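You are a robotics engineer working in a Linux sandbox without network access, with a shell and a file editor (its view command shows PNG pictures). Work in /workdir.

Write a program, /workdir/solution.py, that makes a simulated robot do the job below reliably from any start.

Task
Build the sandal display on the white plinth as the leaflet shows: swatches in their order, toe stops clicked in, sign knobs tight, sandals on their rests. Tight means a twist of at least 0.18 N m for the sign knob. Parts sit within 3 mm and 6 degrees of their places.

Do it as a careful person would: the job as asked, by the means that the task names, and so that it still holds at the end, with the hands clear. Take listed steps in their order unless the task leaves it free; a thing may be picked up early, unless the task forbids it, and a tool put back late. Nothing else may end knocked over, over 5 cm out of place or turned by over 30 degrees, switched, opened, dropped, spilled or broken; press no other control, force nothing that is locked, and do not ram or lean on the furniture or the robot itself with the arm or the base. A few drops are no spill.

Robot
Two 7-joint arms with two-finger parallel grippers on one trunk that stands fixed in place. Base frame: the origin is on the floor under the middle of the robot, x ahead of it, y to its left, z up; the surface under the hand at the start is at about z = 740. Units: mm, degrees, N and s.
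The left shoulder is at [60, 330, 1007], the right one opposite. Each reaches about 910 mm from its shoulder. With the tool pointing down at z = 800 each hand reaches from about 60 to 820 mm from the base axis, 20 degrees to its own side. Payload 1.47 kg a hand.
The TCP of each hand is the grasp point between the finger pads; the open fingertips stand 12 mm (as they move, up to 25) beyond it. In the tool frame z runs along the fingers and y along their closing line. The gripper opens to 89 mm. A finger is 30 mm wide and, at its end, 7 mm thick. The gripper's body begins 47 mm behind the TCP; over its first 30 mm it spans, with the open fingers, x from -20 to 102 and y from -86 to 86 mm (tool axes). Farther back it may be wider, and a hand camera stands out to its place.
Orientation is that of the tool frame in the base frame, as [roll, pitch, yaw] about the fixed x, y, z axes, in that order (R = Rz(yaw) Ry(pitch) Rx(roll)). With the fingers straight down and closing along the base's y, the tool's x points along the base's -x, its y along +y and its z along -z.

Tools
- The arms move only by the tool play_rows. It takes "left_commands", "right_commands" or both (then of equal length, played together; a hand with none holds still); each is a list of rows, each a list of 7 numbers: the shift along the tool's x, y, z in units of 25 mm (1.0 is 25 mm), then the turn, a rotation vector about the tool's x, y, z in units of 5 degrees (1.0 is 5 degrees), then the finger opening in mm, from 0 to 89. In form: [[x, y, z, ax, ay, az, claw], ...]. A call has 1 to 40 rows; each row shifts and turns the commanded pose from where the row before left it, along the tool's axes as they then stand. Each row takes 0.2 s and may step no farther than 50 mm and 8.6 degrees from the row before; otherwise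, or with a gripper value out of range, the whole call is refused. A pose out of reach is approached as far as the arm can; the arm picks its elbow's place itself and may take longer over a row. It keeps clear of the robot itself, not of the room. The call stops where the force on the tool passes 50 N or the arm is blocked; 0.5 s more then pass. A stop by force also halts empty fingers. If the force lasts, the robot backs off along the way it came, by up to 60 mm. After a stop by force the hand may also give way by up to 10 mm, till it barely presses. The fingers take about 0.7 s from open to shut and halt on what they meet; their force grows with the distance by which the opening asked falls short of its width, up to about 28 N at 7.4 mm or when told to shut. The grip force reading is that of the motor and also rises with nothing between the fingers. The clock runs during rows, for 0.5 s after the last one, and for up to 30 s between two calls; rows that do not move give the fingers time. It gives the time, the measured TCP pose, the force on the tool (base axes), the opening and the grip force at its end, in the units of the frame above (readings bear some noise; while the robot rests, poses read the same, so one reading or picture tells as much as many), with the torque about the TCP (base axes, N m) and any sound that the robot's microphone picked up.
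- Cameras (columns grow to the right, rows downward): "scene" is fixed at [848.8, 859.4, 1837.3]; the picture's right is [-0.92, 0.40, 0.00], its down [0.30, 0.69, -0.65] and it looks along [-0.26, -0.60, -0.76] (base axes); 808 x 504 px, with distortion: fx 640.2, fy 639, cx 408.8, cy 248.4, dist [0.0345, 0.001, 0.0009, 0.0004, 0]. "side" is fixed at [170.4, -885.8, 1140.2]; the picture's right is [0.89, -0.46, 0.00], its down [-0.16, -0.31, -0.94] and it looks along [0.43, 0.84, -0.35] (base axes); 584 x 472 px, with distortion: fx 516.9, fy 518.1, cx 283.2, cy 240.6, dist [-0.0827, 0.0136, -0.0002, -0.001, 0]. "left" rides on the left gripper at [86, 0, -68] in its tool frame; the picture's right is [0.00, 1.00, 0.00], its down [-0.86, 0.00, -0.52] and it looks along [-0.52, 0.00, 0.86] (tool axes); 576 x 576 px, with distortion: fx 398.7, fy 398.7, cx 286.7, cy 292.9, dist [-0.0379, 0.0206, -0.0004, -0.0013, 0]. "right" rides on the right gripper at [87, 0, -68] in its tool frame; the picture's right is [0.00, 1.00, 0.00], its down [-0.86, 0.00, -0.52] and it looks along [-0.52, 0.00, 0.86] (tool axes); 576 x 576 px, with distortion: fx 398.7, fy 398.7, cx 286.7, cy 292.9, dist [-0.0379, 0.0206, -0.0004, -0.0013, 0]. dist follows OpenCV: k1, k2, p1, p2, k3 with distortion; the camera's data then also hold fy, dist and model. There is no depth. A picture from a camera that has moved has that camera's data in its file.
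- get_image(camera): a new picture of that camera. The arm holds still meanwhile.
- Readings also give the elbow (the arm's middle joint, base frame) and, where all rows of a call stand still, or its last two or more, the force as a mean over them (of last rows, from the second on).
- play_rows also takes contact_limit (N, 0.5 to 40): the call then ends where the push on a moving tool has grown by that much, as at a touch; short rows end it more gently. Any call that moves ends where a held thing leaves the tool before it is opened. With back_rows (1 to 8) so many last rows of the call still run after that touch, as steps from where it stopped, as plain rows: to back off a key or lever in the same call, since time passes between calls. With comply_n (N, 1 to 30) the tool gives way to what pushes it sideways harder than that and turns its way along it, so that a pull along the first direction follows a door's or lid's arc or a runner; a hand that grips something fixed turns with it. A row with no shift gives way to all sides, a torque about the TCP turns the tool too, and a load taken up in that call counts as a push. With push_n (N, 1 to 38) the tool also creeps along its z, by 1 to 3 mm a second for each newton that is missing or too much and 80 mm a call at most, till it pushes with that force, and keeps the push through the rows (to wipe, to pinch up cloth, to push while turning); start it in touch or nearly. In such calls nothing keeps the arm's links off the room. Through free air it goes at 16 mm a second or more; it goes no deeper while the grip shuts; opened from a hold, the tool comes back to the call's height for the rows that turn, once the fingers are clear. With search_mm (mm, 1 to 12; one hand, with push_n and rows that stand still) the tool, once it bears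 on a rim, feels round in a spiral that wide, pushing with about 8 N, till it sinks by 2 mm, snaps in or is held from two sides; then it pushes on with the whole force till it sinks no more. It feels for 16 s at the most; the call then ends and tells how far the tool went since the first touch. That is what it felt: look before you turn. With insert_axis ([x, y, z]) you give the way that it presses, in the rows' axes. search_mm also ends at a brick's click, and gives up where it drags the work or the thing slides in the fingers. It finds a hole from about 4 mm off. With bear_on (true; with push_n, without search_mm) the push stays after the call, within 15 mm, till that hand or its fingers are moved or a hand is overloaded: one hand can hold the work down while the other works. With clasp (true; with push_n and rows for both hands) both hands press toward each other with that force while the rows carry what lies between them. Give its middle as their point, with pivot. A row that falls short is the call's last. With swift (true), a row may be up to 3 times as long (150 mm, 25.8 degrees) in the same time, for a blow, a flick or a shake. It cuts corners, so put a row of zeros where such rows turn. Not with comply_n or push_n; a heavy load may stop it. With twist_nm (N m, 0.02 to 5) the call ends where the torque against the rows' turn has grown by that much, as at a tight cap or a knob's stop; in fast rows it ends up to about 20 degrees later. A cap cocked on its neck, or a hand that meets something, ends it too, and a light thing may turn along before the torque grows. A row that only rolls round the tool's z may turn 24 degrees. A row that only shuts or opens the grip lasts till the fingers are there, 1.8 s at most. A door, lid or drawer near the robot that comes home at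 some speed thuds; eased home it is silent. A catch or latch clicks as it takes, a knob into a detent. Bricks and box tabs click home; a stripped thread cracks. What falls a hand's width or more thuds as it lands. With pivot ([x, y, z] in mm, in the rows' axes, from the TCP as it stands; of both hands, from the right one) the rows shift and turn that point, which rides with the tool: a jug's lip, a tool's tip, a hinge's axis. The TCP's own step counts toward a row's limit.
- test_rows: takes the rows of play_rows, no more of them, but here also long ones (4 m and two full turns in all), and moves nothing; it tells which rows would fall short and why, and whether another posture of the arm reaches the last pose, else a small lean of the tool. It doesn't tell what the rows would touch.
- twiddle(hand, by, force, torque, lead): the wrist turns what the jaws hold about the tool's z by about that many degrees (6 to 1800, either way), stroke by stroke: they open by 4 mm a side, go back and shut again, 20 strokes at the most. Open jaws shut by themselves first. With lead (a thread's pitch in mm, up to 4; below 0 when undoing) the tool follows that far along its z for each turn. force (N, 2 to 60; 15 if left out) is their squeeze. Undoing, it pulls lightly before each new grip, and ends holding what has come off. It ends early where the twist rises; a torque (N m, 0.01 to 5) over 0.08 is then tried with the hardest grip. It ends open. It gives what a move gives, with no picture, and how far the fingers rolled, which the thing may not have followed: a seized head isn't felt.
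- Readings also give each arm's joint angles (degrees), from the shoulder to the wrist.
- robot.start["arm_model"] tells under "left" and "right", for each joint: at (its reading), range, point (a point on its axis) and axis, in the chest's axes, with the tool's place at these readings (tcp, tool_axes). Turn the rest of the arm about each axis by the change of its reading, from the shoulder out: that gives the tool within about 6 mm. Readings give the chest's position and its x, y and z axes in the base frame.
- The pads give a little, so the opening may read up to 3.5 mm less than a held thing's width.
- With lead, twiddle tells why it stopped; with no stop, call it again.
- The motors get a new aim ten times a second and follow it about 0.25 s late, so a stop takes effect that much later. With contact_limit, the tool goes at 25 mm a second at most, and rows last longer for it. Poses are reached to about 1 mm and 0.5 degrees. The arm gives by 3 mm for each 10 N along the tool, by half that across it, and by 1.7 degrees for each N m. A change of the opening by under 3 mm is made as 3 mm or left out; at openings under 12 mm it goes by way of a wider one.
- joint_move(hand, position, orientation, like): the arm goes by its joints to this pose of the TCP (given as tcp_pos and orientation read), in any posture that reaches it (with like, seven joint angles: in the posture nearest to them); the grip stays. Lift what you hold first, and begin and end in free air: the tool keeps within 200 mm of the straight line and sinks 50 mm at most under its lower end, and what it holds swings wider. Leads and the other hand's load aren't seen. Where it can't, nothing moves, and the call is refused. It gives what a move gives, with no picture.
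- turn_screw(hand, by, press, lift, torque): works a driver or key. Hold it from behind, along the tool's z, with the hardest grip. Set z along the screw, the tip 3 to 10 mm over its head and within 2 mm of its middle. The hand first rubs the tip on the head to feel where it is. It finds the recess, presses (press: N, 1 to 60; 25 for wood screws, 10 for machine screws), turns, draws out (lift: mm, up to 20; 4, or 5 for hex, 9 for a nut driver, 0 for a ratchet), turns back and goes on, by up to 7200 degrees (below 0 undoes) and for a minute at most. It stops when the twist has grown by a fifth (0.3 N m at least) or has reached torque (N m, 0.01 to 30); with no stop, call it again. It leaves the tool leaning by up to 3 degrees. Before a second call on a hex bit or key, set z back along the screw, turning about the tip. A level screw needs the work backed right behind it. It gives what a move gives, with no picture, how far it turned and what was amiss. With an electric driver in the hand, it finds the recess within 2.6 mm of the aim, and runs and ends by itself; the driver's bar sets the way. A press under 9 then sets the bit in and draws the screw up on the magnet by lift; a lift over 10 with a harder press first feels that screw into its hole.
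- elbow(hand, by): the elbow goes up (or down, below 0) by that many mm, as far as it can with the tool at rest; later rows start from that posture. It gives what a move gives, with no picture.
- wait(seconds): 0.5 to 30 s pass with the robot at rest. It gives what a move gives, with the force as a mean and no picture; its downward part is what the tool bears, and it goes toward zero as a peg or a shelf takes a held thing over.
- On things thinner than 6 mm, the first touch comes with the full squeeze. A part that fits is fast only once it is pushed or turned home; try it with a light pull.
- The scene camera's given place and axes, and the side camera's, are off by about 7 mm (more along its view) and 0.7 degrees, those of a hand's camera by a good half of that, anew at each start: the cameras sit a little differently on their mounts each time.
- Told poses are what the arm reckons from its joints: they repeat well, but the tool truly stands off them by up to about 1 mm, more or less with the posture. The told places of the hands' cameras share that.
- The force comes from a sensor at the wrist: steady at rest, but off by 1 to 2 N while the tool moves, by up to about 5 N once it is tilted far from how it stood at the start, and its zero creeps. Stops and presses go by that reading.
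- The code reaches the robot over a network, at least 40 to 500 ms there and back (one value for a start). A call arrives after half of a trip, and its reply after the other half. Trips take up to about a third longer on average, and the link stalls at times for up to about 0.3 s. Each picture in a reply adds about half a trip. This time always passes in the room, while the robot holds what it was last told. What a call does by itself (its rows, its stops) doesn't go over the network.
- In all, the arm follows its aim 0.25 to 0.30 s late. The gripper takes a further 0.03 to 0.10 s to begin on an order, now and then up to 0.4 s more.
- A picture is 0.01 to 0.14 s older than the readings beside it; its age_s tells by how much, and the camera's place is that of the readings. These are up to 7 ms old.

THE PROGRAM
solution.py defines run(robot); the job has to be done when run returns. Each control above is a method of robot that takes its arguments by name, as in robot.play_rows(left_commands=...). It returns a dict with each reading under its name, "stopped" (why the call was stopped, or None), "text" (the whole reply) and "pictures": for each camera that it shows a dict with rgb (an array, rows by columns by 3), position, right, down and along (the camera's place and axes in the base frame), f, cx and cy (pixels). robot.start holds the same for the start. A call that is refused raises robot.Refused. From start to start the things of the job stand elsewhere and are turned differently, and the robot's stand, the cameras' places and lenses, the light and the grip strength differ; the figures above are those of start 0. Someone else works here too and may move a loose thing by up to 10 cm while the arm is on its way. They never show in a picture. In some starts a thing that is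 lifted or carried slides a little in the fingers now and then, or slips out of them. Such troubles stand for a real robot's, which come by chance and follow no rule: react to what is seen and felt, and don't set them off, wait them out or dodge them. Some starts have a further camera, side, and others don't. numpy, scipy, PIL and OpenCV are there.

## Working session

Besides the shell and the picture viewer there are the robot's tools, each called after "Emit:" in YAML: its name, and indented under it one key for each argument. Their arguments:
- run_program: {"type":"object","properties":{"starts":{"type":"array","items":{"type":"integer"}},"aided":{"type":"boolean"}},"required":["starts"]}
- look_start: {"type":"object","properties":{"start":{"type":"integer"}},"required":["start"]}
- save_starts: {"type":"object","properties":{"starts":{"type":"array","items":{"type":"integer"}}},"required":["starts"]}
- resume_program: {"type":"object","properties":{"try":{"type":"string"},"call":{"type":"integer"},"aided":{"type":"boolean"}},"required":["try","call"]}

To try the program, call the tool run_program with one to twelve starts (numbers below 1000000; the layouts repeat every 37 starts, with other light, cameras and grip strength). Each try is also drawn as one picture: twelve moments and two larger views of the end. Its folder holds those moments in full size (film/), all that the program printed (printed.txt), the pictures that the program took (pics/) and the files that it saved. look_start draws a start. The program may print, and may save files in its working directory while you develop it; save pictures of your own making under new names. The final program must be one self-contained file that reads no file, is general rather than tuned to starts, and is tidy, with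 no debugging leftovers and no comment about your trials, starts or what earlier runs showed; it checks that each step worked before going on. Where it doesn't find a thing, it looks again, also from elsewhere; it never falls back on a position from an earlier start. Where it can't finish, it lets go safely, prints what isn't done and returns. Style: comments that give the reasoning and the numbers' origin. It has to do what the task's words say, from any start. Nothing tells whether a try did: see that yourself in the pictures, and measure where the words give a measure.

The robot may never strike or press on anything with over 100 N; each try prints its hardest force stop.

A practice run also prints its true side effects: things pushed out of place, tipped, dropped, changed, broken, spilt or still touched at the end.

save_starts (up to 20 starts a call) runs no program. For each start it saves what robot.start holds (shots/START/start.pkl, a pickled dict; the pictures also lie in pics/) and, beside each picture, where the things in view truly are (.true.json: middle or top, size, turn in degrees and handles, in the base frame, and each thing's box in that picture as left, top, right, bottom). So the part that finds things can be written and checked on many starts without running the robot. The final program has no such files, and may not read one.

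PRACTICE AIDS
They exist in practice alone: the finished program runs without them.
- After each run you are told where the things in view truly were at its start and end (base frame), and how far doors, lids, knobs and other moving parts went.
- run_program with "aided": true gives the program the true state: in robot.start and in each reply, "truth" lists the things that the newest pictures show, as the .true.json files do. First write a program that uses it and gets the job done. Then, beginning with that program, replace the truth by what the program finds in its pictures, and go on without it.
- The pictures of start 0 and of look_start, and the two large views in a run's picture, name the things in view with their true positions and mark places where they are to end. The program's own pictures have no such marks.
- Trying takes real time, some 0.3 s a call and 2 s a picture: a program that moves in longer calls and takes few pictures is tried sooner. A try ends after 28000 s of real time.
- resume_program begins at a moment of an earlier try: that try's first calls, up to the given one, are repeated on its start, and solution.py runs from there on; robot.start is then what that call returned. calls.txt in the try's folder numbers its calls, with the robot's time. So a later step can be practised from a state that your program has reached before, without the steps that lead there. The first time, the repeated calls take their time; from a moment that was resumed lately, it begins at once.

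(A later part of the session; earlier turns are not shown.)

```bash
cd /workdir; cat src/a_*.py src/b_*.py
```

```text
import contextlib
import functools
import itertools

import cv2
import numpy as np
from scipy.optimize import linear_sum_assignment
from scipy.spatial import ConvexHull
from scipy.spatial.transform import Rotation

# ----------------------------------------------------------------------------------------------
# Geometry. Poses are 4x4 matrices in mm; most helpers also take stacks of them.
# ----------------------------------------------------------------------------------------------

X, Y, Z = np.eye(3)


def unit(v):
    v = np.asarray(v, float)
    return v / np.maximum(np.linalg.norm(v, axis=-1, keepdims=True), 1e-9)


def wrap(degrees):
    return (degrees + 180.0) % 360.0 - 180.0


def angle(a, b):
    return np.degrees(np.arccos(np.clip((unit(a) * unit(b)).sum(-1), -1, 1)))


def spin(vector):
    """Rotation matrix of a rotation vector in degrees."""
    return Rotation.from_rotvec(np.asarray(vector, float), degrees=True).as_matrix()


def spin_of(R):
    return Rotation.from_matrix(R).as_rotvec(degrees=True)


def pose(p=(0, 0, 0), R=np.eye(3)):
    p, R = np.asarray(p, float), np.asarray(R, float)
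    T = np.zeros(np.broadcast_shapes(p.shape[:-1], R.shape[:-2]) + (4, 4))
    T[..., :3, :3], T[..., :3, 3], T[..., 3, 3] = R, p, 1
    return T


def inverse(T):
    return np.linalg.inv(T)


def apply(T, points):
    return np.asarray(points, float) @ T[:3, :3].T + T[:3, 3]


def shifted(T, by):
    return pose(T[..., :3, 3] + by, T[..., :3, :3])


def turned(T, R, about):
    """T after the rotation R about a point, both given in the base frame."""
    return pose(about + R @ (T[:3, 3] - about), R @ T[:3, :3])


def swing(a, b):
    """Rotation vector of the shortest turn that takes direction a to direction b."""
    return unit(np.cross(a, b)) * np.asarray(angle(a, b))[..., None]


def yaw_of(T):
    return np.degrees(np.arctan2(T[..., 1, 0], T[..., 0, 0]))


def box(x, y, z, frame=np.eye(4)):
    """A list of one box, from its ranges in a frame. A box is 5 rows: middle, half sizes, axes."""
    limits = np.sort(np.array([x, y, z], float), axis=1)
    half = (limits[:, 1] - limits[:, 0]) / 2
    return np.array([[apply(frame, limits.mean(1)), half, *frame[:3, :3].T]])


def drum(radius, z):
    """Four boxes whose union is the octagon round an upright cylinder."""
    side = radius * np.tan(np.pi / 8)
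    return np.vstack([box((-radius, radius), (-side, side), z, pose(R=spin(Z * a)))
                      for a in (0, 45, 90, 135)])


def moved(boxes, T):
    """The boxes at pose T; a stack of n poses gives n lists."""
    out = boxes @ np.swapaxes(T[..., None, :3, :3], -1, -2)
    out[..., 0, :] += T[..., None, :3, 3]
    out[..., 1, :] = boxes[:, 1]
    return out


def grown(boxes, by):
    out = boxes.copy()
    out[..., 1, :] = np.maximum(out[..., 1, :] + by, 0.05)
    return out


def corners(boxes):
    signs = np.array([[x, y, z] for x in (-1, 1) for y in (-1, 1) for z in (-1, 1)])
    return boxes[:, None, 0] + (signs * boxes[:, None, 1]) @ boxes[:, 2:]


def box_gaps(a, b):
    """Gap between paired boxes by their 15 separating axes; below 0 they overlap."""
    R = a[:, 2:] @ np.swapaxes(b[:, 2:], 1, 2)
    t = np.einsum('nij,nj->ni', a[:, 2:], b[:, 0] - a[:, 0])
    size, ha, hb = np.abs(R), a[:, 1], b[:, 1]
    faces_a = np.abs(t) - ha - np.einsum('nij,nj->ni', size, hb)
    faces_b = np.abs(np.einsum('nij,ni->nj', R, t)) - hb - np.einsum('nij,ni->nj', size, ha)
    i, j = [1, 2, 0], [2, 0, 1]
    edges = (np.abs(t[:, j, None] * R[:, i] - t[:, i, None] * R[:, j])
             - ha[:, i, None] * size[:, j] - ha[:, j, None] * size[:, i]
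             - hb[:, None, i] * size[:, :, j] - hb[:, None, j] * size[:, :, i])
    sine = np.sqrt(np.maximum(1 - R * R, 1e-9))
    edges = np.where(sine > 0.05, edges / sine, -np.inf)
    return np.maximum(np.maximum(faces_a.max(1), faces_b.max(1)), edges.max((1, 2)))


def clearance(movers, obstacles, cap=25.0):
    """For each of n lists of boxes, its least gap to the obstacles, counted up to cap."""
    out = np.full(len(movers), float(cap))
    if not len(movers) or not len(obstacles):
        return out
    flat = movers.reshape(-1, 5, 3)
    span, reach = (np.einsum('ni,nij->nj', b[:, 1], np.abs(b[:, 2:])) for b in (flat, obstacles))
    near = np.ones((len(flat), len(obstacles)), bool)
    for k in range(3):
        near &= np.abs(flat[:, None, 0, k] - obstacles[:, 0, k]) < span[:, None, k] + reach[:, k] + cap
    i, j = np.nonzero(near)
    for at in range(0, len(i), 50000):
        part = slice(at, at + 50000)
        np.minimum.at(out, i[part] // movers.shape[1], box_gaps(flat[i[part]], obstacles[j[part]]))
    return out


def ray_lengths(origins, directions, boxes):
    """How many times its direction vector each ray runs till it meets a box (inf if never)."""
    if not len(boxes):
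        return np.full(len(directions), np.inf)
    axes = boxes[:, 2:].reshape(-1, 3).T
    start = (np.atleast_2d(origins) @ axes).reshape(-1, len(boxes), 3)
    start = start - np.einsum('kij,kj->ki', boxes[:, 2:], boxes[:, 0])
    step = (directions @ axes).reshape(-1, len(boxes), 3)
    step = np.where(np.abs(step) < 1e-9, 1e-9, step)
    middle, half = -start / step, boxes[:, 1] / np.abs(step)
    enter, leave = (middle - half).max(2), (middle + half).min(2)
    return np.where((enter < leave) & (leave > 0), np.maximum(enter, 0), np.inf).min(1)

# ----------------------------------------------------------------------------------------------
# Models of the kit. All sizes are the parts' own, measured in close-up pictures and by touch.
# A part's frame has its origin in the middle of its foot and z up, as it sits in the display.
# ----------------------------------------------------------------------------------------------


def ring(radius, z, at=(0, 0), count=24):
    a = np.arange(count) * 2 * np.pi / count
    return np.c_[at[0] + radius * np.cos(a), at[1] + radius * np.sin(a), np.full(count, z)]


def oblong(x, y, z, at=(0, 0)):
    """The corners, counter-clockwise, of a level rectangle with the half sizes x and y."""
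    return np.array([[at[0] + i * x, at[1] + j * y, z] for i, j in ((1, -1), (1, 1), (-1, 1), (-1, -1))])


def hull_planes(points):
    return np.unique(ConvexHull(points).equations.round(4), axis=0)


class Solid:
    """A body stretched over a stack of outlines, as edges with the faces to either side."""

    def __init__(self, outlines, colour=None):
        v = np.array(outlines, float)
        after = np.roll(v, -1, axis=1)
        side = unit(np.cross(after[1:] - v[:-1], v[1:] - after[:-1]))
        caps = [np.tile(unit(np.cross(v[k], after[k]).sum(0)) * sign, (1, v.shape[1], 1))
                for k, sign in ((0, -1), (-1, 1))]
        faces = np.vstack([caps[0], side, caps[1]])
        groups = ((v, v[:-1]), (after, v[1:]), (faces[:-1], side), (faces[1:], np.roll(side, 1, axis=1)))
        self.start, self.end, self.face_a, self.face_b = (np.vstack(g).reshape(-1, 3) for g in groups)
        self.sharp = angle(self.face_a, self.face_b) > 50
        self.colour, self.hole = colour, False
        self.planes = hull_planes(v.reshape(-1, 3))            # what lies behind these is hidden


class Band(Solid):
    """A strap: an arch between two outlines. It is open, so its rims count as outlines on its face."""

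    def __init__(self, first, second, colour):
        super().__init__([first, second], colour)
        count = len(first)
        near, far = slice(0, count), slice(count, 2 * count)
        self.face_a[near], self.face_b[far] = self.face_b[near], self.face_a[far]
        self.start[far], self.end[far] = self.end[far].copy(), self.start[far].copy()
        for name in ('start', 'end', 'face_a', 'face_b', 'sharp'):
            setattr(self, name, np.delete(getattr(self, name), [count - 1, 2 * count - 1], axis=0))


class Mark:
    """An outline on a face, counter-clockwise as seen from outside: a hole's rim, for one."""

    def __init__(self, outline, colour=None):
        self.start = np.array(outline, float)
        self.end = np.roll(self.start, -1, axis=0)
        self.face_a = self.face_b = np.tile(unit(np.cross(self.start, self.end).sum(0)), (len(self.start), 1))
        self.sharp = np.ones(len(self.start), bool)
        self.colour, self.hole, self.planes = colour, colour is None, None


def turned_solid(profile, colour):
    return Solid([ring(radius, z) for radius, z in profile], colour)


def block(x, y, z, colour=None, at=(0, 0)):
    return Solid([oblong(x, y, z[0], at), oblong(x, y, z[1], at)], colour)


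class Shape:
    """What the cameras match (points along the edges) and what the planner avoids (boxes).

    Parts that come in pairs share one shape, which tells that either may stand in for the other."""

    def __init__(self, pieces, boxes, spacing=2.5):
        self.pieces, self.boxes = pieces, boxes
        rows = []
        for index, piece in enumerate(pieces):
            for a, b, *faces, sharp in zip(piece.start, piece.end, piece.face_a, piece.face_b, piece.sharp):
                count = max(1, round(np.linalg.norm(b - a) / spacing))
                rows += [[*(a + (b - a) * (k + 0.5) / count), *((b - a) / count), *faces[0], *faces[1],
                          sharp, piece.hole, index] for k in range(count)]
        rows = np.array(rows)
        self.points, self.steps, self.face_a, self.face_b = np.split(rows[:, :12], 4, axis=1)
        self.sharp, self.hole, self.piece = rows[:, 12] > 0, rows[:, 13] > 0, rows[:, 14].astype(int)
        self.mark = self.sharp & (self.face_a == self.face_b).all(1)
        self.vertices = np.vstack([piece.start for piece in pieces])
        self.middle = (self.vertices.min(0) + self.vertices.max(0)) / 2
        self.size = np.ptp(self.vertices, axis=0)


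# The kit's frame lies in the middle of the plinth's top, x away from the robot, y to its left.
BOARD_Z, TABLE_Z = -16.0, -25.0
BOARD_X, BOARD_Y = (-169.0, 189.0), (-439.0, 439.0)
WELLS = [(59.0 - 46 * k, 122.4) for k in range(5)]            # from far to near
RECESS = (-132.0, -114.3)
POST_Y, POLE_X, POLE_Y = 50.0, 138.5, 118.0
RACK_Y, PEG_Y = 410.0, 325.0
SEAT_DEPTH = 8.0                                              # of the wells and the recess


TABLE_TOP = box((-197, 560), (-900, 472), (-55, TABLE_Z))


def plinth_shape():
    pieces = [block(155, 145, (BOARD_Z, 0), 'white'), Mark(oblong(12.4, 25.4, 0, RECESS))]
    pieces += [Mark(ring(13.4, 0, well)) for well in WELLS]
    for side in (1, -1):
        pieces += [Mark(oblong(8.3, 8.3, 22.5, (0, side * POST_Y))),
                   Mark(oblong(6.3, 6.3, 27, (POLE_X, side * POLE_Y)))]
    return Shape(pieces, box((-155, 155), (-145, 145), (-40, 0)), spacing=4)


def fixture_boxes():
    """Table, board, plinth with its sockets, and the racks and stands that the parts come in."""
    boxes = [box((-600, 900), (-1200, 1200), (-100, TABLE_Z)), box(BOARD_X, BOARD_Y, (-40, BOARD_Z)),
             box((-155, 155), (-145, 145), (-40, 0)),
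             box((143.5, 151), (240, 369), (-40, -2)), box((166, 173.5), (240, 369), (-40, -2)),
             box((-157, -133), (378, 436), (-40, -2))]
    for side in (1, -1):
        for x, y, half, top in ((0, POST_Y, 12, 22.5), (POLE_X, POLE_Y, 10, 27),
                                (-9.5, PEG_Y, 14, -4), (-9.5, PEG_Y, 4.5, 12)):
            boxes.append(box((x - half, x + half), (side * y - half, side * y + half), (-40, top)))
        boxes.append(box((-59, 99), (side * RACK_Y - 16, side * RACK_Y + 16), (-40, 6)))
    return np.vstack(boxes)


def floor_height(x, y):
    """Height of table, board or plinth at places in the kit's frame."""
    on_board = (x > BOARD_X[0]) & (x < BOARD_X[1]) & (y > BOARD_Y[0]) & (y < BOARD_Y[1])
    return np.select([(np.abs(x) < 155) & (np.abs(y) < 145), on_board], [0.0, BOARD_Z], TABLE_Z)


def swatch_shape(colour):
    """A drum with a chamfered foot and a domed top."""
    profile = [(11.5, 0), (12.85, 1.3), (12.85, 19.5), (11.7, 22.2), (8.85, 23.2), (3.2, 23.9)]
    return Shape([turned_solid(profile, colour)], drum(13, (0, 24)), spacing=1.5)


def holder_shape():
    return Shape([block(11.8, 24.8, (0, 26), 'black'), Mark(oblong(1.3, 22.5, 26))],
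                 box((-12, 12), (-25, 25), (0, 26)))


def ticket_shape():
    return Shape([block(1, 22, (0, 42), 'yellow')], box((-1, 1), (-22, 22), (0, 42)))


def post_shape(height):
    return Shape([block(8, 8, (0, height)), block(4.5, 4.5, (height, height + 18))],
                 np.vstack([box((-8, 8), (-8, 8), (0, height)), box((-4.5, 4.5), (-4.5, 4.5), (height, height + 18))]))


@functools.cache
def pole_shape():
    rod = Solid([ring(2.5, z, count=12) for z in (134, 205)])
    return Shape([block(6, 6, (0, 134)), rod],
                 np.vstack([box((-6, 6), (-6, 6), (0, 134)), box((-2.5, 2.5), (-2.5, 2.5), (134, 205))]), spacing=4)


REST_SLOPE, REST_KINK = 10.4, -115.0


def rest_top(x):
    """Height of a rest's top over the foot of its boss: a slope that ends in a level toe."""
    return 26.0 + np.maximum(x, REST_KINK) * np.tan(np.radians(REST_SLOPE))


TOE_HOLE = np.array([-127.0, 0.0, rest_top(-127.0)])


@functools.cache
def rest_shape():
    def on_top(outline, by=0.0):
        return np.c_[outline[:, :2], rest_top(outline[:, 0]) + by]

    corner = ring(22, 0, count=20)
    outline = np.vstack([corner[:6] + (78.2, 5, 0), (REST_KINK, 27, 0), corner[5:11] + (-118.4, 5, 0),
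                         corner[10:16] + (-118.4, -5, 0), (REST_KINK, -27, 0),
                         corner[[15, 16, 17, 18, 19, 0]] + (78.2, -5, 0)])
    plate = Solid([on_top(outline, -8.2), on_top(outline)], 'brown')
    plate.planes = hull_planes(plate.start[plate.start[:, 0] >= REST_KINK])
    pieces = [plate, block(15.5, 15.5, (0, 15), 'brown'),
              Mark(on_top(oblong(5, 5, 0))), Mark(on_top(ring(3.1, 0, TOE_HOLE, 12)))]
    boxes = [box((-118, 102), (-27, 27), (-8, 0), pose((0, 0, rest_top(0)), spin(Y * -REST_SLOPE))),
             box((-140, -112), (-27, 27), (TOE_HOLE[2] - 8, TOE_HOLE[2])), box((-15.5, 15.5), (-15.5, 15.5), (0, 20))]
    return Shape(pieces, np.vstack(boxes), spacing=4)


STOP_HEIGHT = 24.4


@functools.cache
def stop_shape():
    """The origin is at the shoulder, which comes to lie on the rest; the pin points down.

    Brass mirrors what is near it, so its edges are matched without regard to colour."""
    profiles = [(6.4, 0), (6.4, 20), (3.8, STOP_HEIGHT)], [(1.8, -7.8), (2.7, -6.2), (2.7, 0)]
    return Shape([turned_solid(profile, None) for profile in profiles],
                 np.vstack([drum(6.4, (0, STOP_HEIGHT)), box((-3, 3), (-3, 3), (-7.8, 0))]), spacing=1.5)


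def sign_shape():
    holes = [Mark(ring(3.5, 56, (0, side * POLE_Y), 12)) for side in (1, -1)]
    holes += [Mark(ring(3.5, 0, (0, side * POLE_Y), 12)[::-1]) for side in (1, -1)]
    return Shape([block(7, 132, (0, 56), 'teal')] + holes, box((-7, 7), (-132, 132), (0, 56)), spacing=5)


@functools.cache
def knob_shape():
    pieces = [turned_solid([(13.3, 6), (13.3, 19.4), (12.7, 20)], 'black'), turned_solid([(7.5, 0), (7.5, 6)], 'black'),
              Mark(ring(3.1, 20, count=12)), Mark(ring(3.1, 0, count=12)[::-1])]
    return Shape(pieces, np.vstack([drum(13.4, (6, 20)), drum(7.5, (0, 6))]), spacing=2)


# The left sandal's insole, counter-clockwise from the toe's tip, and its height along x.
INSOLE = np.array([(-113, -9), (-110, -17.5), (-102.5, -25.5), (-91.5, -31), (-77, -34.5), (-61, -36.5), (-44, -35.5),
                   (-31, -32.5), (-16, -27), (-1, -22), (17, -20.5), (34, -22), (54, -25), (90, -24.5), (101, -19),
                   (108.5, -11.5), (112, -0.5), (108.5, 12), (99.5, 18.5), (87, 23), (49, 27), (14, 30.5), (-1, 32),
                   (-21, 35), (-41, 36.5), (-61, 35), (-77, 31), (-92, 23.5), (-103, 14.5), (-111, 2)])
INSOLE_HEIGHT = ((-112, -60, 20, 112), (11, 8, 13.4, 16))
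# The edges of its two straps: x at the inner foot, x at the outer foot, y of both feet, height.
STRAPS = np.array([[(-74.4, -69.5, -37.1, 35.4, 34.2), (-42.9, -37.5, -37, 35.8, 40.4)],
                   [(-25.8, -23.6, -23.5, 33.3, 46.7), (10.5, 13, -23.7, 33.2, 51)]])


def sandal_waist(side):
    """Behind the straps the sole's edges run parallel, 51 mm apart and 5 degrees askew."""
    return pose((33, 1.8 * side, 0), spin(Z * -4.6 * side))


def sandal_shape(side):
    """The sandal of the left rest (side 1) or its mirror image for the right one (side -1)."""
    def mirrored(outline):
        return (outline * (1, side, 1))[::side]

    def arch(x_in, x_out, y_in, y_out, height):
        a = np.radians(np.linspace(0, 180, 15))
        across = (1 + np.sign(np.cos(a)) * np.abs(np.cos(a)) ** 0.83) / 2
        return mirrored(np.c_[x_in + (x_out - x_in) * across, y_in + (y_out - y_in) * across,
                              14 + (height - 14) * np.abs(np.sin(a)) ** 0.83])

    pieces = [Mark(mirrored(np.c_[INSOLE, np.interp(INSOLE[:, 0], *INSOLE_HEIGHT)]), 'tan')]
    pieces += [Band(arch(*front), arch(*back), 'white') for front, back in STRAPS]
    boxes = [box(x, np.multiply(y, side), z) for x, y, z in (
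        ((-115, -92), (-33, 25), (0, 11)), ((-92, -20), (-39, 39), (0, 11)), ((-20, 14), (-29, 36), (0, 14)),
        ((56, 115), (-27, 28), (0, 16)), ((-74, -37), (-37, 36), (11, 40)), ((-26, 13), (-24, 33), (11, 51)))]
    return Shape(pieces, np.vstack(boxes + [box((-23, 23), (-26, 26), (0, 15), sandal_waist(side))]), spacing=4)


# The swatches' colours as the leaflet prints them.
PRINTED = dict(blue=(48, 58, 84), red=(120, 54, 46), green=(64, 79, 47), black=(40, 37, 33), yellow=(136, 105, 48))


def on_leaflet(across, up):
    """Points of the leaflet's face, from shares of its 424 x 302 mm; it leans back by 29.5 degrees."""
    across, up = np.broadcast_arrays(across, up)
    return np.c_[302 * up * np.sin(np.radians(29.5)), 424 * (0.5 - across), 302 * up * np.cos(np.radians(29.5))]


def leaflet_shape():
    """Its edge, the dark plan "from above" and some of the frames round its steps."""
    pieces = [Mark(on_leaflet((left, right, right, left), (low, low, high, high))) for left, right, low, high in (
        (0.7095, 0.865, 0.0335, 0.2665), (0, 1, 0, 1), (0.023, 0.215, 0.027, 0.9), (0.407, 0.6, 0.321, 0.9),
        (0.6, 0.978, 0.027, 0.321), (0.023, 0.791, 0.611, 0.9))]
    for piece in pieces[1:]:
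        piece.hole = False
    return Shape(pieces, box((0, 150), (-212, 212), (0, 302), pose(R=spin(Y * 29.5))), spacing=8)
```

```bash
cd /workdir; cat src/c_*.py
```

```text
# ----------------------------------------------------------------------------------------------
# Seeing. A part is placed by pulling its model's edges onto the edges in one or more pictures.
# ----------------------------------------------------------------------------------------------


class Seat:
    """What is learnt about one hand: its arm's offset, its camera's true seat and colour cast."""

    def __init__(self):
        self.offset, self.mount, self.white = np.zeros(3), np.eye(4), np.ones(3, np.float32)


class View:
    """One picture of a hand camera, with the camera's pose and the part that the fingers hide."""

    def __init__(self, picture, told_tool, opening, seat):
        axes = np.array([picture[key] for key in ('right', 'down', 'along')], float).T
        self.told = pose(picture['position'], Rotation.from_matrix(axes).as_matrix())
        self.told_tool, self.opening, self.seat = told_tool, opening, seat
        self.focal = np.array([picture['f'], picture.get('fy', picture['f'])])
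        self.centre = np.array([picture['cx'], picture['cy']])
        self.dist = np.array(picture.get('dist', np.zeros(5)), float)
        self.rgb = cv2.GaussianBlur(np.ascontiguousarray(picture['rgb']), (0, 0), 0.7)
        self.others = np.zeros((0, 5, 3))      # the other arm, where it may be in the way
        self.update()

    def update(self):
        self.tool = shifted(self.told_tool, self.seat.offset)
        self.camera = shifted(self.told, self.seat.offset) @ self.seat.mount
        self.eye = self.camera[:3, 3]
        self.maps, self.news = {}, None
        self.open = np.ones(self.rgb.shape[:2], np.uint8)
        palm = box((-24, 24), (-53, 53), (-56, -46))
        for points in corners(moved(grown(np.vstack([finger_boxes(self.opening), palm]), 1.0), self.tool)):
            if self.local(points)[:, 2].min() > 15:
                cv2.fillConvexPoly(self.open, cv2.convexHull(self.project(points).round().astype(np.int32)), 0)

    def local(self, points):
        return (points - self.eye) @ self.camera[:3, :3]

    def project(self, points):
        q = self.local(np.asarray(points, float))
        xy = np.clip(q[..., :2] / np.maximum(q[..., 2:], 1.0), -3, 3)
        x, y = xy[..., 0], xy[..., 1]
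        k1, k2, p1, p2, k3 = self.dist
        r = np.minimum(x * x + y * y, 1.5)         # the lens model holds only inside the picture
        scale = 1 + r * (k1 + r * (k2 + r * k3))
        return self.centre + self.focal * np.stack([x * scale + 2 * p1 * x * y + p2 * (r + 2 * x * x),
                                                    y * scale + 2 * p2 * x * y + p1 * (r + 2 * y * y)], -1)

    def rays(self, pixels):
        lens = np.array([[self.focal[0], 0, self.centre[0]], [0, self.focal[1], self.centre[1]], [0, 0, 1]])
        flat = cv2.undistortPoints(np.asarray(pixels, float).reshape(-1, 1, 2), lens, self.dist)[:, 0]
        return unit(np.c_[flat, np.ones(len(flat))] @ self.camera[:3, :3].T)

    def sample(self, image, pixels):
        return cv2.remap(image, pixels.astype(np.float32), None, cv2.INTER_LINEAR, borderMode=cv2.BORDER_REPLICATE)

    def shows(self, points, obstacles=()):
        """Which points lie in the picture, hidden neither by the fingers nor by the boxes."""
        pixels = self.project(points)
        ok = (self.local(points)[:, 2] > 30) & ((pixels > 4) & (pixels < np.array(self.open.shape[::-1]) - 5)).all(1)
        ok[ok] = self.open[pixels[ok, 1].astype(int), pixels[ok, 0].astype(int)] > 0
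        for boxes in (obstacles, self.others):
            if len(boxes) and ok.any():
                ok[ok] = ray_lengths(self.eye, points[ok] - self.eye, boxes) > 1
        return ok

    def discount(self, things, boxes, table, leaflet):
        """From now on, edges count little off the table, on the leaflet, and where known things
        (pairs of shape and pose) or the boxes account for them."""
        rays = self.rays(np.stack(np.meshgrid(*(np.arange(2, size, 4) for size in self.open.shape[::-1])), -1))
        on_table = ray_lengths(self.eye, rays, table) < ray_lengths(self.eye, rays, leaflet)
        on_table = on_table.reshape(len(self.open[2::4]), -1).astype(np.float32)
        self.news = 0.25 + 0.75 * cv2.resize(cv2.erode(on_table, np.ones((3, 3))), self.open.shape[::-1])
        ends = corners(boxes)[:, [(a, a | bit) for a in range(8) for bit in (1, 2, 4) if not a & bit]].reshape(-1, 2, 3)
        points = np.vstack([np.linspace(a, b, int(np.linalg.norm(b - a) / 2) + 2) for a, b in ends])
        pixels = [self.project(points[self.shows(points, grown(boxes, -1.5))])]
        pixels += [visible_edges(shape, T, self, ())[2] for shape, T in things]
        for u, v in np.vstack(pixels).round().astype(int):
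            cv2.circle(self.news, (u, v), 3, 0.25, -1)

    def picture(self):
        if 'picture' not in self.maps:
            self.maps['picture'] = self.rgb.astype(np.float32)
        return self.maps['picture']

    def colour(self, name):
        """For each pixel, from 0 to 1, how well it goes with one of the kit's colours."""
        if name not in self.maps:
            if len(self.maps) > 3:
                self.maps.clear()              # they take 1.3 MB each and are quickly made anew
            self.maps[name] = colour_map(self.picture() / self.seat.white, name)
        return self.maps[name]


def ramp(value, zero, one):
    return np.clip((value - zero) / (one - zero), 0, 1).astype(np.float32)


def colour_map(rgb, name):
    """The kit's colours lie well apart in u = log(r/g) and w = log(g/b), whatever the exposure.

    The board is at (0.13, 0.26), the racks at (0.23, 0.32), table and plinth at (0, 0)."""
    r, g, b = np.moveaxis(np.log(rgb + 6), 2, 0)
    u, w = r - g, g - b
    if name in ('black', 'white'):
        small = cv2.medianBlur(cv2.resize(g, None, fx=0.125, fy=0.125, interpolation=cv2.INTER_AREA), 3)
        bright = cv2.resize(cv2.blur(cv2.dilate(small, np.ones((17, 17))), (9, 9)), g.shape[::-1])
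        if name == 'white':
            return ramp(np.abs(u + w), 0.3, 0.14) * ramp(np.abs(u), 0.16, 0.08) * ramp(g - bright, -1.2, -0.8)
        tint = 0.22 * ramp(g - bright, -1.0, -2.0)           # dark faces take on the board's colour
        return (ramp(g - bright, -0.3, -0.65) * ramp(np.abs(u + w) - 1.5 * tint, 0.3, 0.16)
                * ramp(np.abs(u) - tint, 0.2, 0.1))
    return {'blue': lambda: ramp(w, -0.13, -0.26) * ramp(u, 0.0, -0.12),
            'teal': lambda: ramp(u, -0.12, -0.28) * ramp(np.abs(w), 0.32, 0.2),
            'green': lambda: ramp(u, 0.0, -0.12) * ramp(w, 0.18, 0.3),
            'red': lambda: ramp(u - w, 0.18, 0.36),
            'yellow': lambda: ramp(w - 2.2 * u, -0.05, 0.2) * ramp(w, 0.42, 0.65) * ramp(u, -0.02, 0.06),
            'brass': lambda: ramp(w - 1.7 * u, 0.05, 0.3) * ramp(w, 0.42, 0.7) * ramp(u, -0.02, 0.06),
            'tan': lambda: ramp(u, 0.27, 0.37) * ramp(w - u, -0.02, 0.1) * ramp(w - 2 * u, 0.15, 0.0),
            'brown': lambda: ramp(u - 0.5 * w, 0.09, 0.15) * ramp(w - u, 0.18, 0.06) * ramp(u - w, 0.36, 0.22),
            }[name]()


def visible_edges(shape, T, view, obstacles):
    """The model's edge points that a view shows, with their pixels and outward normals."""
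    eye = apply(inverse(T), view.eye)
    sight = eye - shape.points
    front_a, front_b = ((face * sight).sum(1) > 0 for face in (shape.face_a, shape.face_b))
    outline = front_a ^ front_b
    # A crease is told from the outline only where neither of its faces is seen at a graze.
    square_on = np.minimum((shape.face_a * unit(sight)).sum(1), (shape.face_b * unit(sight)).sum(1)) > 0.15
    index = np.nonzero(outline | (square_on & shape.sharp))[0]
    for k, piece in enumerate(shape.pieces):
        if piece.planes is not None and len(shape.pieces) > 1:
            depth = shape.points[index] @ piece.planes[:, :3].T + piece.planes[:, 3] + 0.2
            rate = sight[index] @ piece.planes[:, :3].T + 1e-9
            enter = np.where(rate < 0, -depth / rate, 0).max(1)
            leave = np.where(rate > 0, -depth / rate, 1).min(1)
            index = index[(enter >= leave) | (shape.piece[index] == k)]
    index = index[view.shows(apply(T, shape.points[index]), obstacles)]
    points, steps = apply(T, shape.points[index]), shape.steps[index] @ T[:3, :3].T
    pixels = view.project(points)
    along = view.project(points + steps / 2) - view.project(points - steps / 2)
    normals = unit(along[:, ::-1] * (1, -1))
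    outward = np.where(shape.mark[index, None], np.cross(shape.steps, shape.face_a)[index],
                       (shape.face_a + shape.face_b)[index])
    flip = ((view.project(points + unit(outward) @ T[:3, :3].T) - pixels) * normals).sum(1) < 0
    normals[flip] *= -1
    return index, points, pixels, normals, np.linalg.norm(along, axis=1), (outline | shape.mark)[index]


class Match:
    """For each visible edge point of a model, the likeliest edge in the picture within reach."""

    def __init__(self, shape, T, view, obstacles, reach):
        index, self.points, self.pixels, self.normals, length, outline = visible_edges(shape, T, view, obstacles)
        self.index, self.length = index, length * np.where(outline, 1.0, 0.4)
        if not len(index):
            self.offset = self.strength = np.zeros(0)
            self.slope = np.zeros((0, 3))
            return
        span = int(np.ceil(reach)) + 1
        steps = np.arange(-span - 4, span + 5)
        line = self.pixels[:, None] + steps[:, None] * self.normals[:, None]
        beside = self.normals[:, None, ::-1] * (1.3, -1.3)
        rgb = sum(view.sample(view.picture(), line + k * beside) for k in (-1, 0, 1)) / 3

        def at(values, by):
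            return values[:, 4 + by:values.shape[1] - 4 + by]

        step = at(rgb, 1) - at(rgb, -1)
        rise = np.linalg.norm(step, axis=2)
        # Contrast relative to the brightness there; the 25 keeps grain in the dark from counting.
        contrast = rise / (np.linalg.norm(at(rgb, 2) + at(rgb, -2), axis=2) / 2 + 25)
        score = contrast ** 2 / (contrast ** 2 + 0.07 ** 2)
        score[shape.hole[index]] *= step[shape.hole[index]].sum(2) > 0         # holes are darker inside
        for k, piece in enumerate(shape.pieces):
            mine = shape.piece[index] == k
            if piece.colour and mine.any():
                member = view.sample(view.colour(piece.colour), line[mine])
                inside, outside = ((at(member, 2 * s) + at(member, 4 * s)) / 2 for s in (-1, 1))
                score[mine] *= (0.1 + 0.9 * inside) * np.where(outline[mine, None], 1 - 0.7 * outside,
                                                               0.1 + 0.9 * outside)
        if view.news is not None:
            score *= at(view.sample(view.news, line), 0)
        before, here, after = rise[:, :-2], rise[:, 1:-1], rise[:, 2:]
        score = score[:, 1:-1] * (here >= before) * (here > after)
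        place = steps[5:-5] + 0.5 * (before - after) / np.minimum(before + after - 2 * here, -1e-6)
        best = np.arange(len(index)), (score * np.exp(-(steps[5:-5] / (reach + 1)) ** 2)).argmax(1)
        self.strength = score[best]
        self.offset = np.where(self.strength > 0, place[best], 0)
        # How many pixels the edge moves along its normal for each mm that the point moves.
        q, scaled = view.local(self.points), self.normals * view.focal
        slope = np.c_[scaled, -(scaled * q[:, :2]).sum(1) / q[:, 2]] / q[:, 2:]
        self.slope = slope @ view.camera[:3, :3].T

    def weights(self):
        """Neighbouring points err alike, so a view counts as 30 independent ones at most."""
        return self.strength * self.length / max(self.length.sum() / 30, 6.0)

    def by_motion(self, about):
        """Pixels per mm of shift and per degree of turn about a point, in the base frame."""
        return np.c_[self.slope, np.radians(np.cross(self.points - about, self.slope))]

    def support(self, only=slice(None), width=1.2):
        """The length, in pixels, of the model's edges that the picture bears out."""
        return (self.length * self.strength * np.exp(-0.5 * (self.offset / width) ** 2))[only].sum()


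def robust_step(J, offsets, weights, prior, drift, scale):
    """Least squares that disregard stray matches, with a prior that pulls drift back to zero."""
    step = np.zeros(J.shape[1])
    for width in (2 * scale, scale, scale):
        w = weights / (1 + ((offsets - J @ step) / width) ** 2) ** 2
        step = np.linalg.solve(J.T @ (J * w[:, None]) + np.diag(prior), J.T @ (w * offsets) - prior * drift)
    return step


# How far a first guess may be off: mm along and degrees about x, y and z.
ON_SURFACE = np.array([20, 20, 0.02, 0.02, 0.02, 20])
ANY_POSE = np.array([20, 20, 10, 20, 20, 20])
STANDING = np.array([1.2, 1.2, 0.4, 1, 1, 2])              # of a part that has been seen before
IN_A_HAND = np.array([1.5, 1.5, 1.5, 2, 2, 2])


def fit(shape, T, views, obstacles, doubt=ANY_POSE, reaches=(12, 8, 5, 3, 2, 2), axes=np.eye(3)):
    """The pose near T that suits the views, the share of its edges found, and their length."""
    drift, frame = np.zeros(6), np.kron(np.eye(2), axes)
    obstacles = [between(view.eye, apply(T, shape.middle), shape.size.max(), obstacles) for view in views]
    for reach in reaches:
        about = apply(T, shape.middle)
        matches = [Match(shape, T, view, boxes, reach) for view, boxes in zip(views, obstacles)]
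        step = robust_step(np.vstack([m.by_motion(about) for m in matches]) @ frame,
                           np.hstack([m.offset for m in matches]), np.hstack([m.weights() for m in matches]),
                           1.0 / np.square(doubt), drift, 0.6 + reach / 3)
        drift += step
        step = frame @ step
        T = shifted(turned(T, spin(step[3:]), about), step[:3])
    matches = [Match(shape, T, view, boxes, 2) for view, boxes in zip(views, obstacles)]
    length = sum(m.length.sum() for m in matches)
    return T, sum(m.support() for m in matches) / (length + 20), length


def between(eye, point, size, boxes):
    """Those of the boxes that may hide something of this size at the point."""
    if not len(boxes):
        return boxes
    z = unit(point - eye)
    x = unit(np.cross(z, X if abs(z[0]) < 0.9 else Y))
    half = size / 2 + 20
    beam = box((-half, half), (-half, half), (0, np.linalg.norm(point - eye) + half),
               pose(eye, np.c_[x, np.cross(z, x), z]))
    return grown(boxes[box_gaps(np.repeat(beam, len(boxes), 0), boxes) < 0], -0.8)


def find_plinth(plinth, views, height):
    """Coarse pose of the plinth: a pale rectangle with a rim of warm-coloured board round it.

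    Floor and table can pass for that, so the wells and sockets must be seen in it as well."""
    guesses, cell = [], 3.0
    u, v = np.meshgrid(np.arange(100, 1000, cell), np.arange(-500, 500, cell), indexing='ij')
    for yaw in range(-12, 13, 3):
        frame = pose((0, 0, height), spin(Z * yaw))
        points = apply(frame, np.c_[u.ravel(), v.ravel(), np.zeros(u.size)])
        total, seen = np.zeros(u.shape), np.zeros(u.shape)
        for view in views:
            rgb = view.sample(view.picture(), view.project(points).reshape(*u.shape, 2)) + 6
            shown = view.shows(points).reshape(u.shape)
            total += np.log(rgb[..., 0] / rgb[..., 2]) * shown
            seen += shown

        def band(x, y, at=(0, 0)):
            size = (int(y / cell) | 1, int(x / cell) | 1)
            sums = [np.roll(cv2.blur(a, size), [-round(s / cell) for s in at], (0, 1)) for a in (total, seen)]
            return np.where(sums[1] > 0.3, sums[0] / (sums[1] + 1e-6), np.nan)

        inside = band(300, 280)
        rims = [band(9, 280, (s * 163, 0)) for s in (1, -1)] + [band(300, 9, (0, s * 153)) for s in (1, -1)]
        contrast = np.nan_to_num(np.array(rims) - inside)
        score = (contrast.mean(0) + contrast.min(0)) / 2
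        for _ in range(3):
            i, j = np.unravel_index(score.argmax(), score.shape)
            guesses.append((score[i, j], frame @ pose((u[i, j], v[i, j], 0))))
            score[np.hypot(u - u[i, j], v - v[i, j]) < 60] = 0
    tried = []
    for _, guess in sorted(guesses, key=lambda entry: -entry[0]):
        if len(tried) < 5 and all(np.linalg.norm((guess - T)[:3, 3]) > 40 for T in tried):
            tried.append(guess)
            for view in views:
                T = fit(plinth, guess, [view], (), (20, 20, 10, 1, 1, 5), (20, 12, 8, 5, 3, 2))[0]
                match = Match(plinth, T, view, (), 2)
                holes = plinth.hole[match.index]
                if match.support(only=holes) > max(150, 0.35 * match.length[holes].sum()):
                    return pose((*T[:2, 3], height), spin(Z * yaw_of(T)))
    return None


def calibrate(plinth, kit, views, obstacles, height_known):
    """Fit the plinth's pose and the seats of the cameras that took the views, all together.

    Returns the pose and, for each view, the share of the plinth's edges that was found."""
    seats = list({id(view.seat): view.seat for view in views}.values())
    # The plinth lies level. As stated, a camera's seat is off by some 4 mm and 0.4 degrees and
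    # an arm by about 1 mm. Turning hands tell all of these apart, except for the height.
    free = 0.01 if height_known else 1.0
    doubt = np.array([30, 30, 10 * free, 0.05, 0.05, 5] + [6, 6, 6, 0.6, 0.6, 0.6, 1, 1, free] * len(seats))
    drift = np.zeros(len(doubt))
    for reach in (5, 3, 2, 2) if height_known else (22, 16, 12, 8, 5, 3, 2):
        matches = [Match(plinth, kit, view, grown(moved(obstacles, kit), -0.8), reach) for view in views]
        rows = []
        for view, match in zip(views, matches):
            J, at = np.zeros((len(match.offset), len(doubt))), 6 + 9 * seats.index(view.seat)
            J[:, :6] = match.by_motion(kit[:3, 3])
            J[:, at:at + 6] = -match.by_motion(view.eye) @ np.kron(np.eye(2), view.camera[:3, :3])
            J[:, at + 6:at + 9] = -match.slope
            rows.append(J)
        step = robust_step(np.vstack(rows), np.hstack([m.offset for m in matches]),
                           np.hstack([m.weights() for m in matches]), 1.0 / doubt ** 2, drift, 0.8 + reach / 3)
        drift += step
        kit = pose(kit[:3, 3] + step[:3], spin(step[3:6]) @ kit[:3, :3])
        for seat, change in zip(seats, step[6:].reshape(-1, 9)):
            seat.mount = seat.mount @ pose(change[:3], spin(change[3:6]))
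            seat.offset = seat.offset + change[6:]
        for view in views:
            view.update()
    return kit, [m.support() / (m.length.sum() + 20) for m in matches]


def white_of(views, kit):
    """A camera's colour cast, from the plinth's white top."""
    grid = np.mgrid[-100:101:10, -90:91:10, 0:1].reshape(3, -1).T
    points = apply(kit, grid)
    rgb = np.vstack([view.sample(view.picture(), view.project(points)[None])[0, view.shows(points)] for view in views])
    rgb = rgb[rgb.max(1) <= max(245, np.percentile(rgb.max(1), 20))]          # clipped pixels have no cast
    return np.median(rgb / rgb[:, 1:2], axis=0).astype(np.float32)
```

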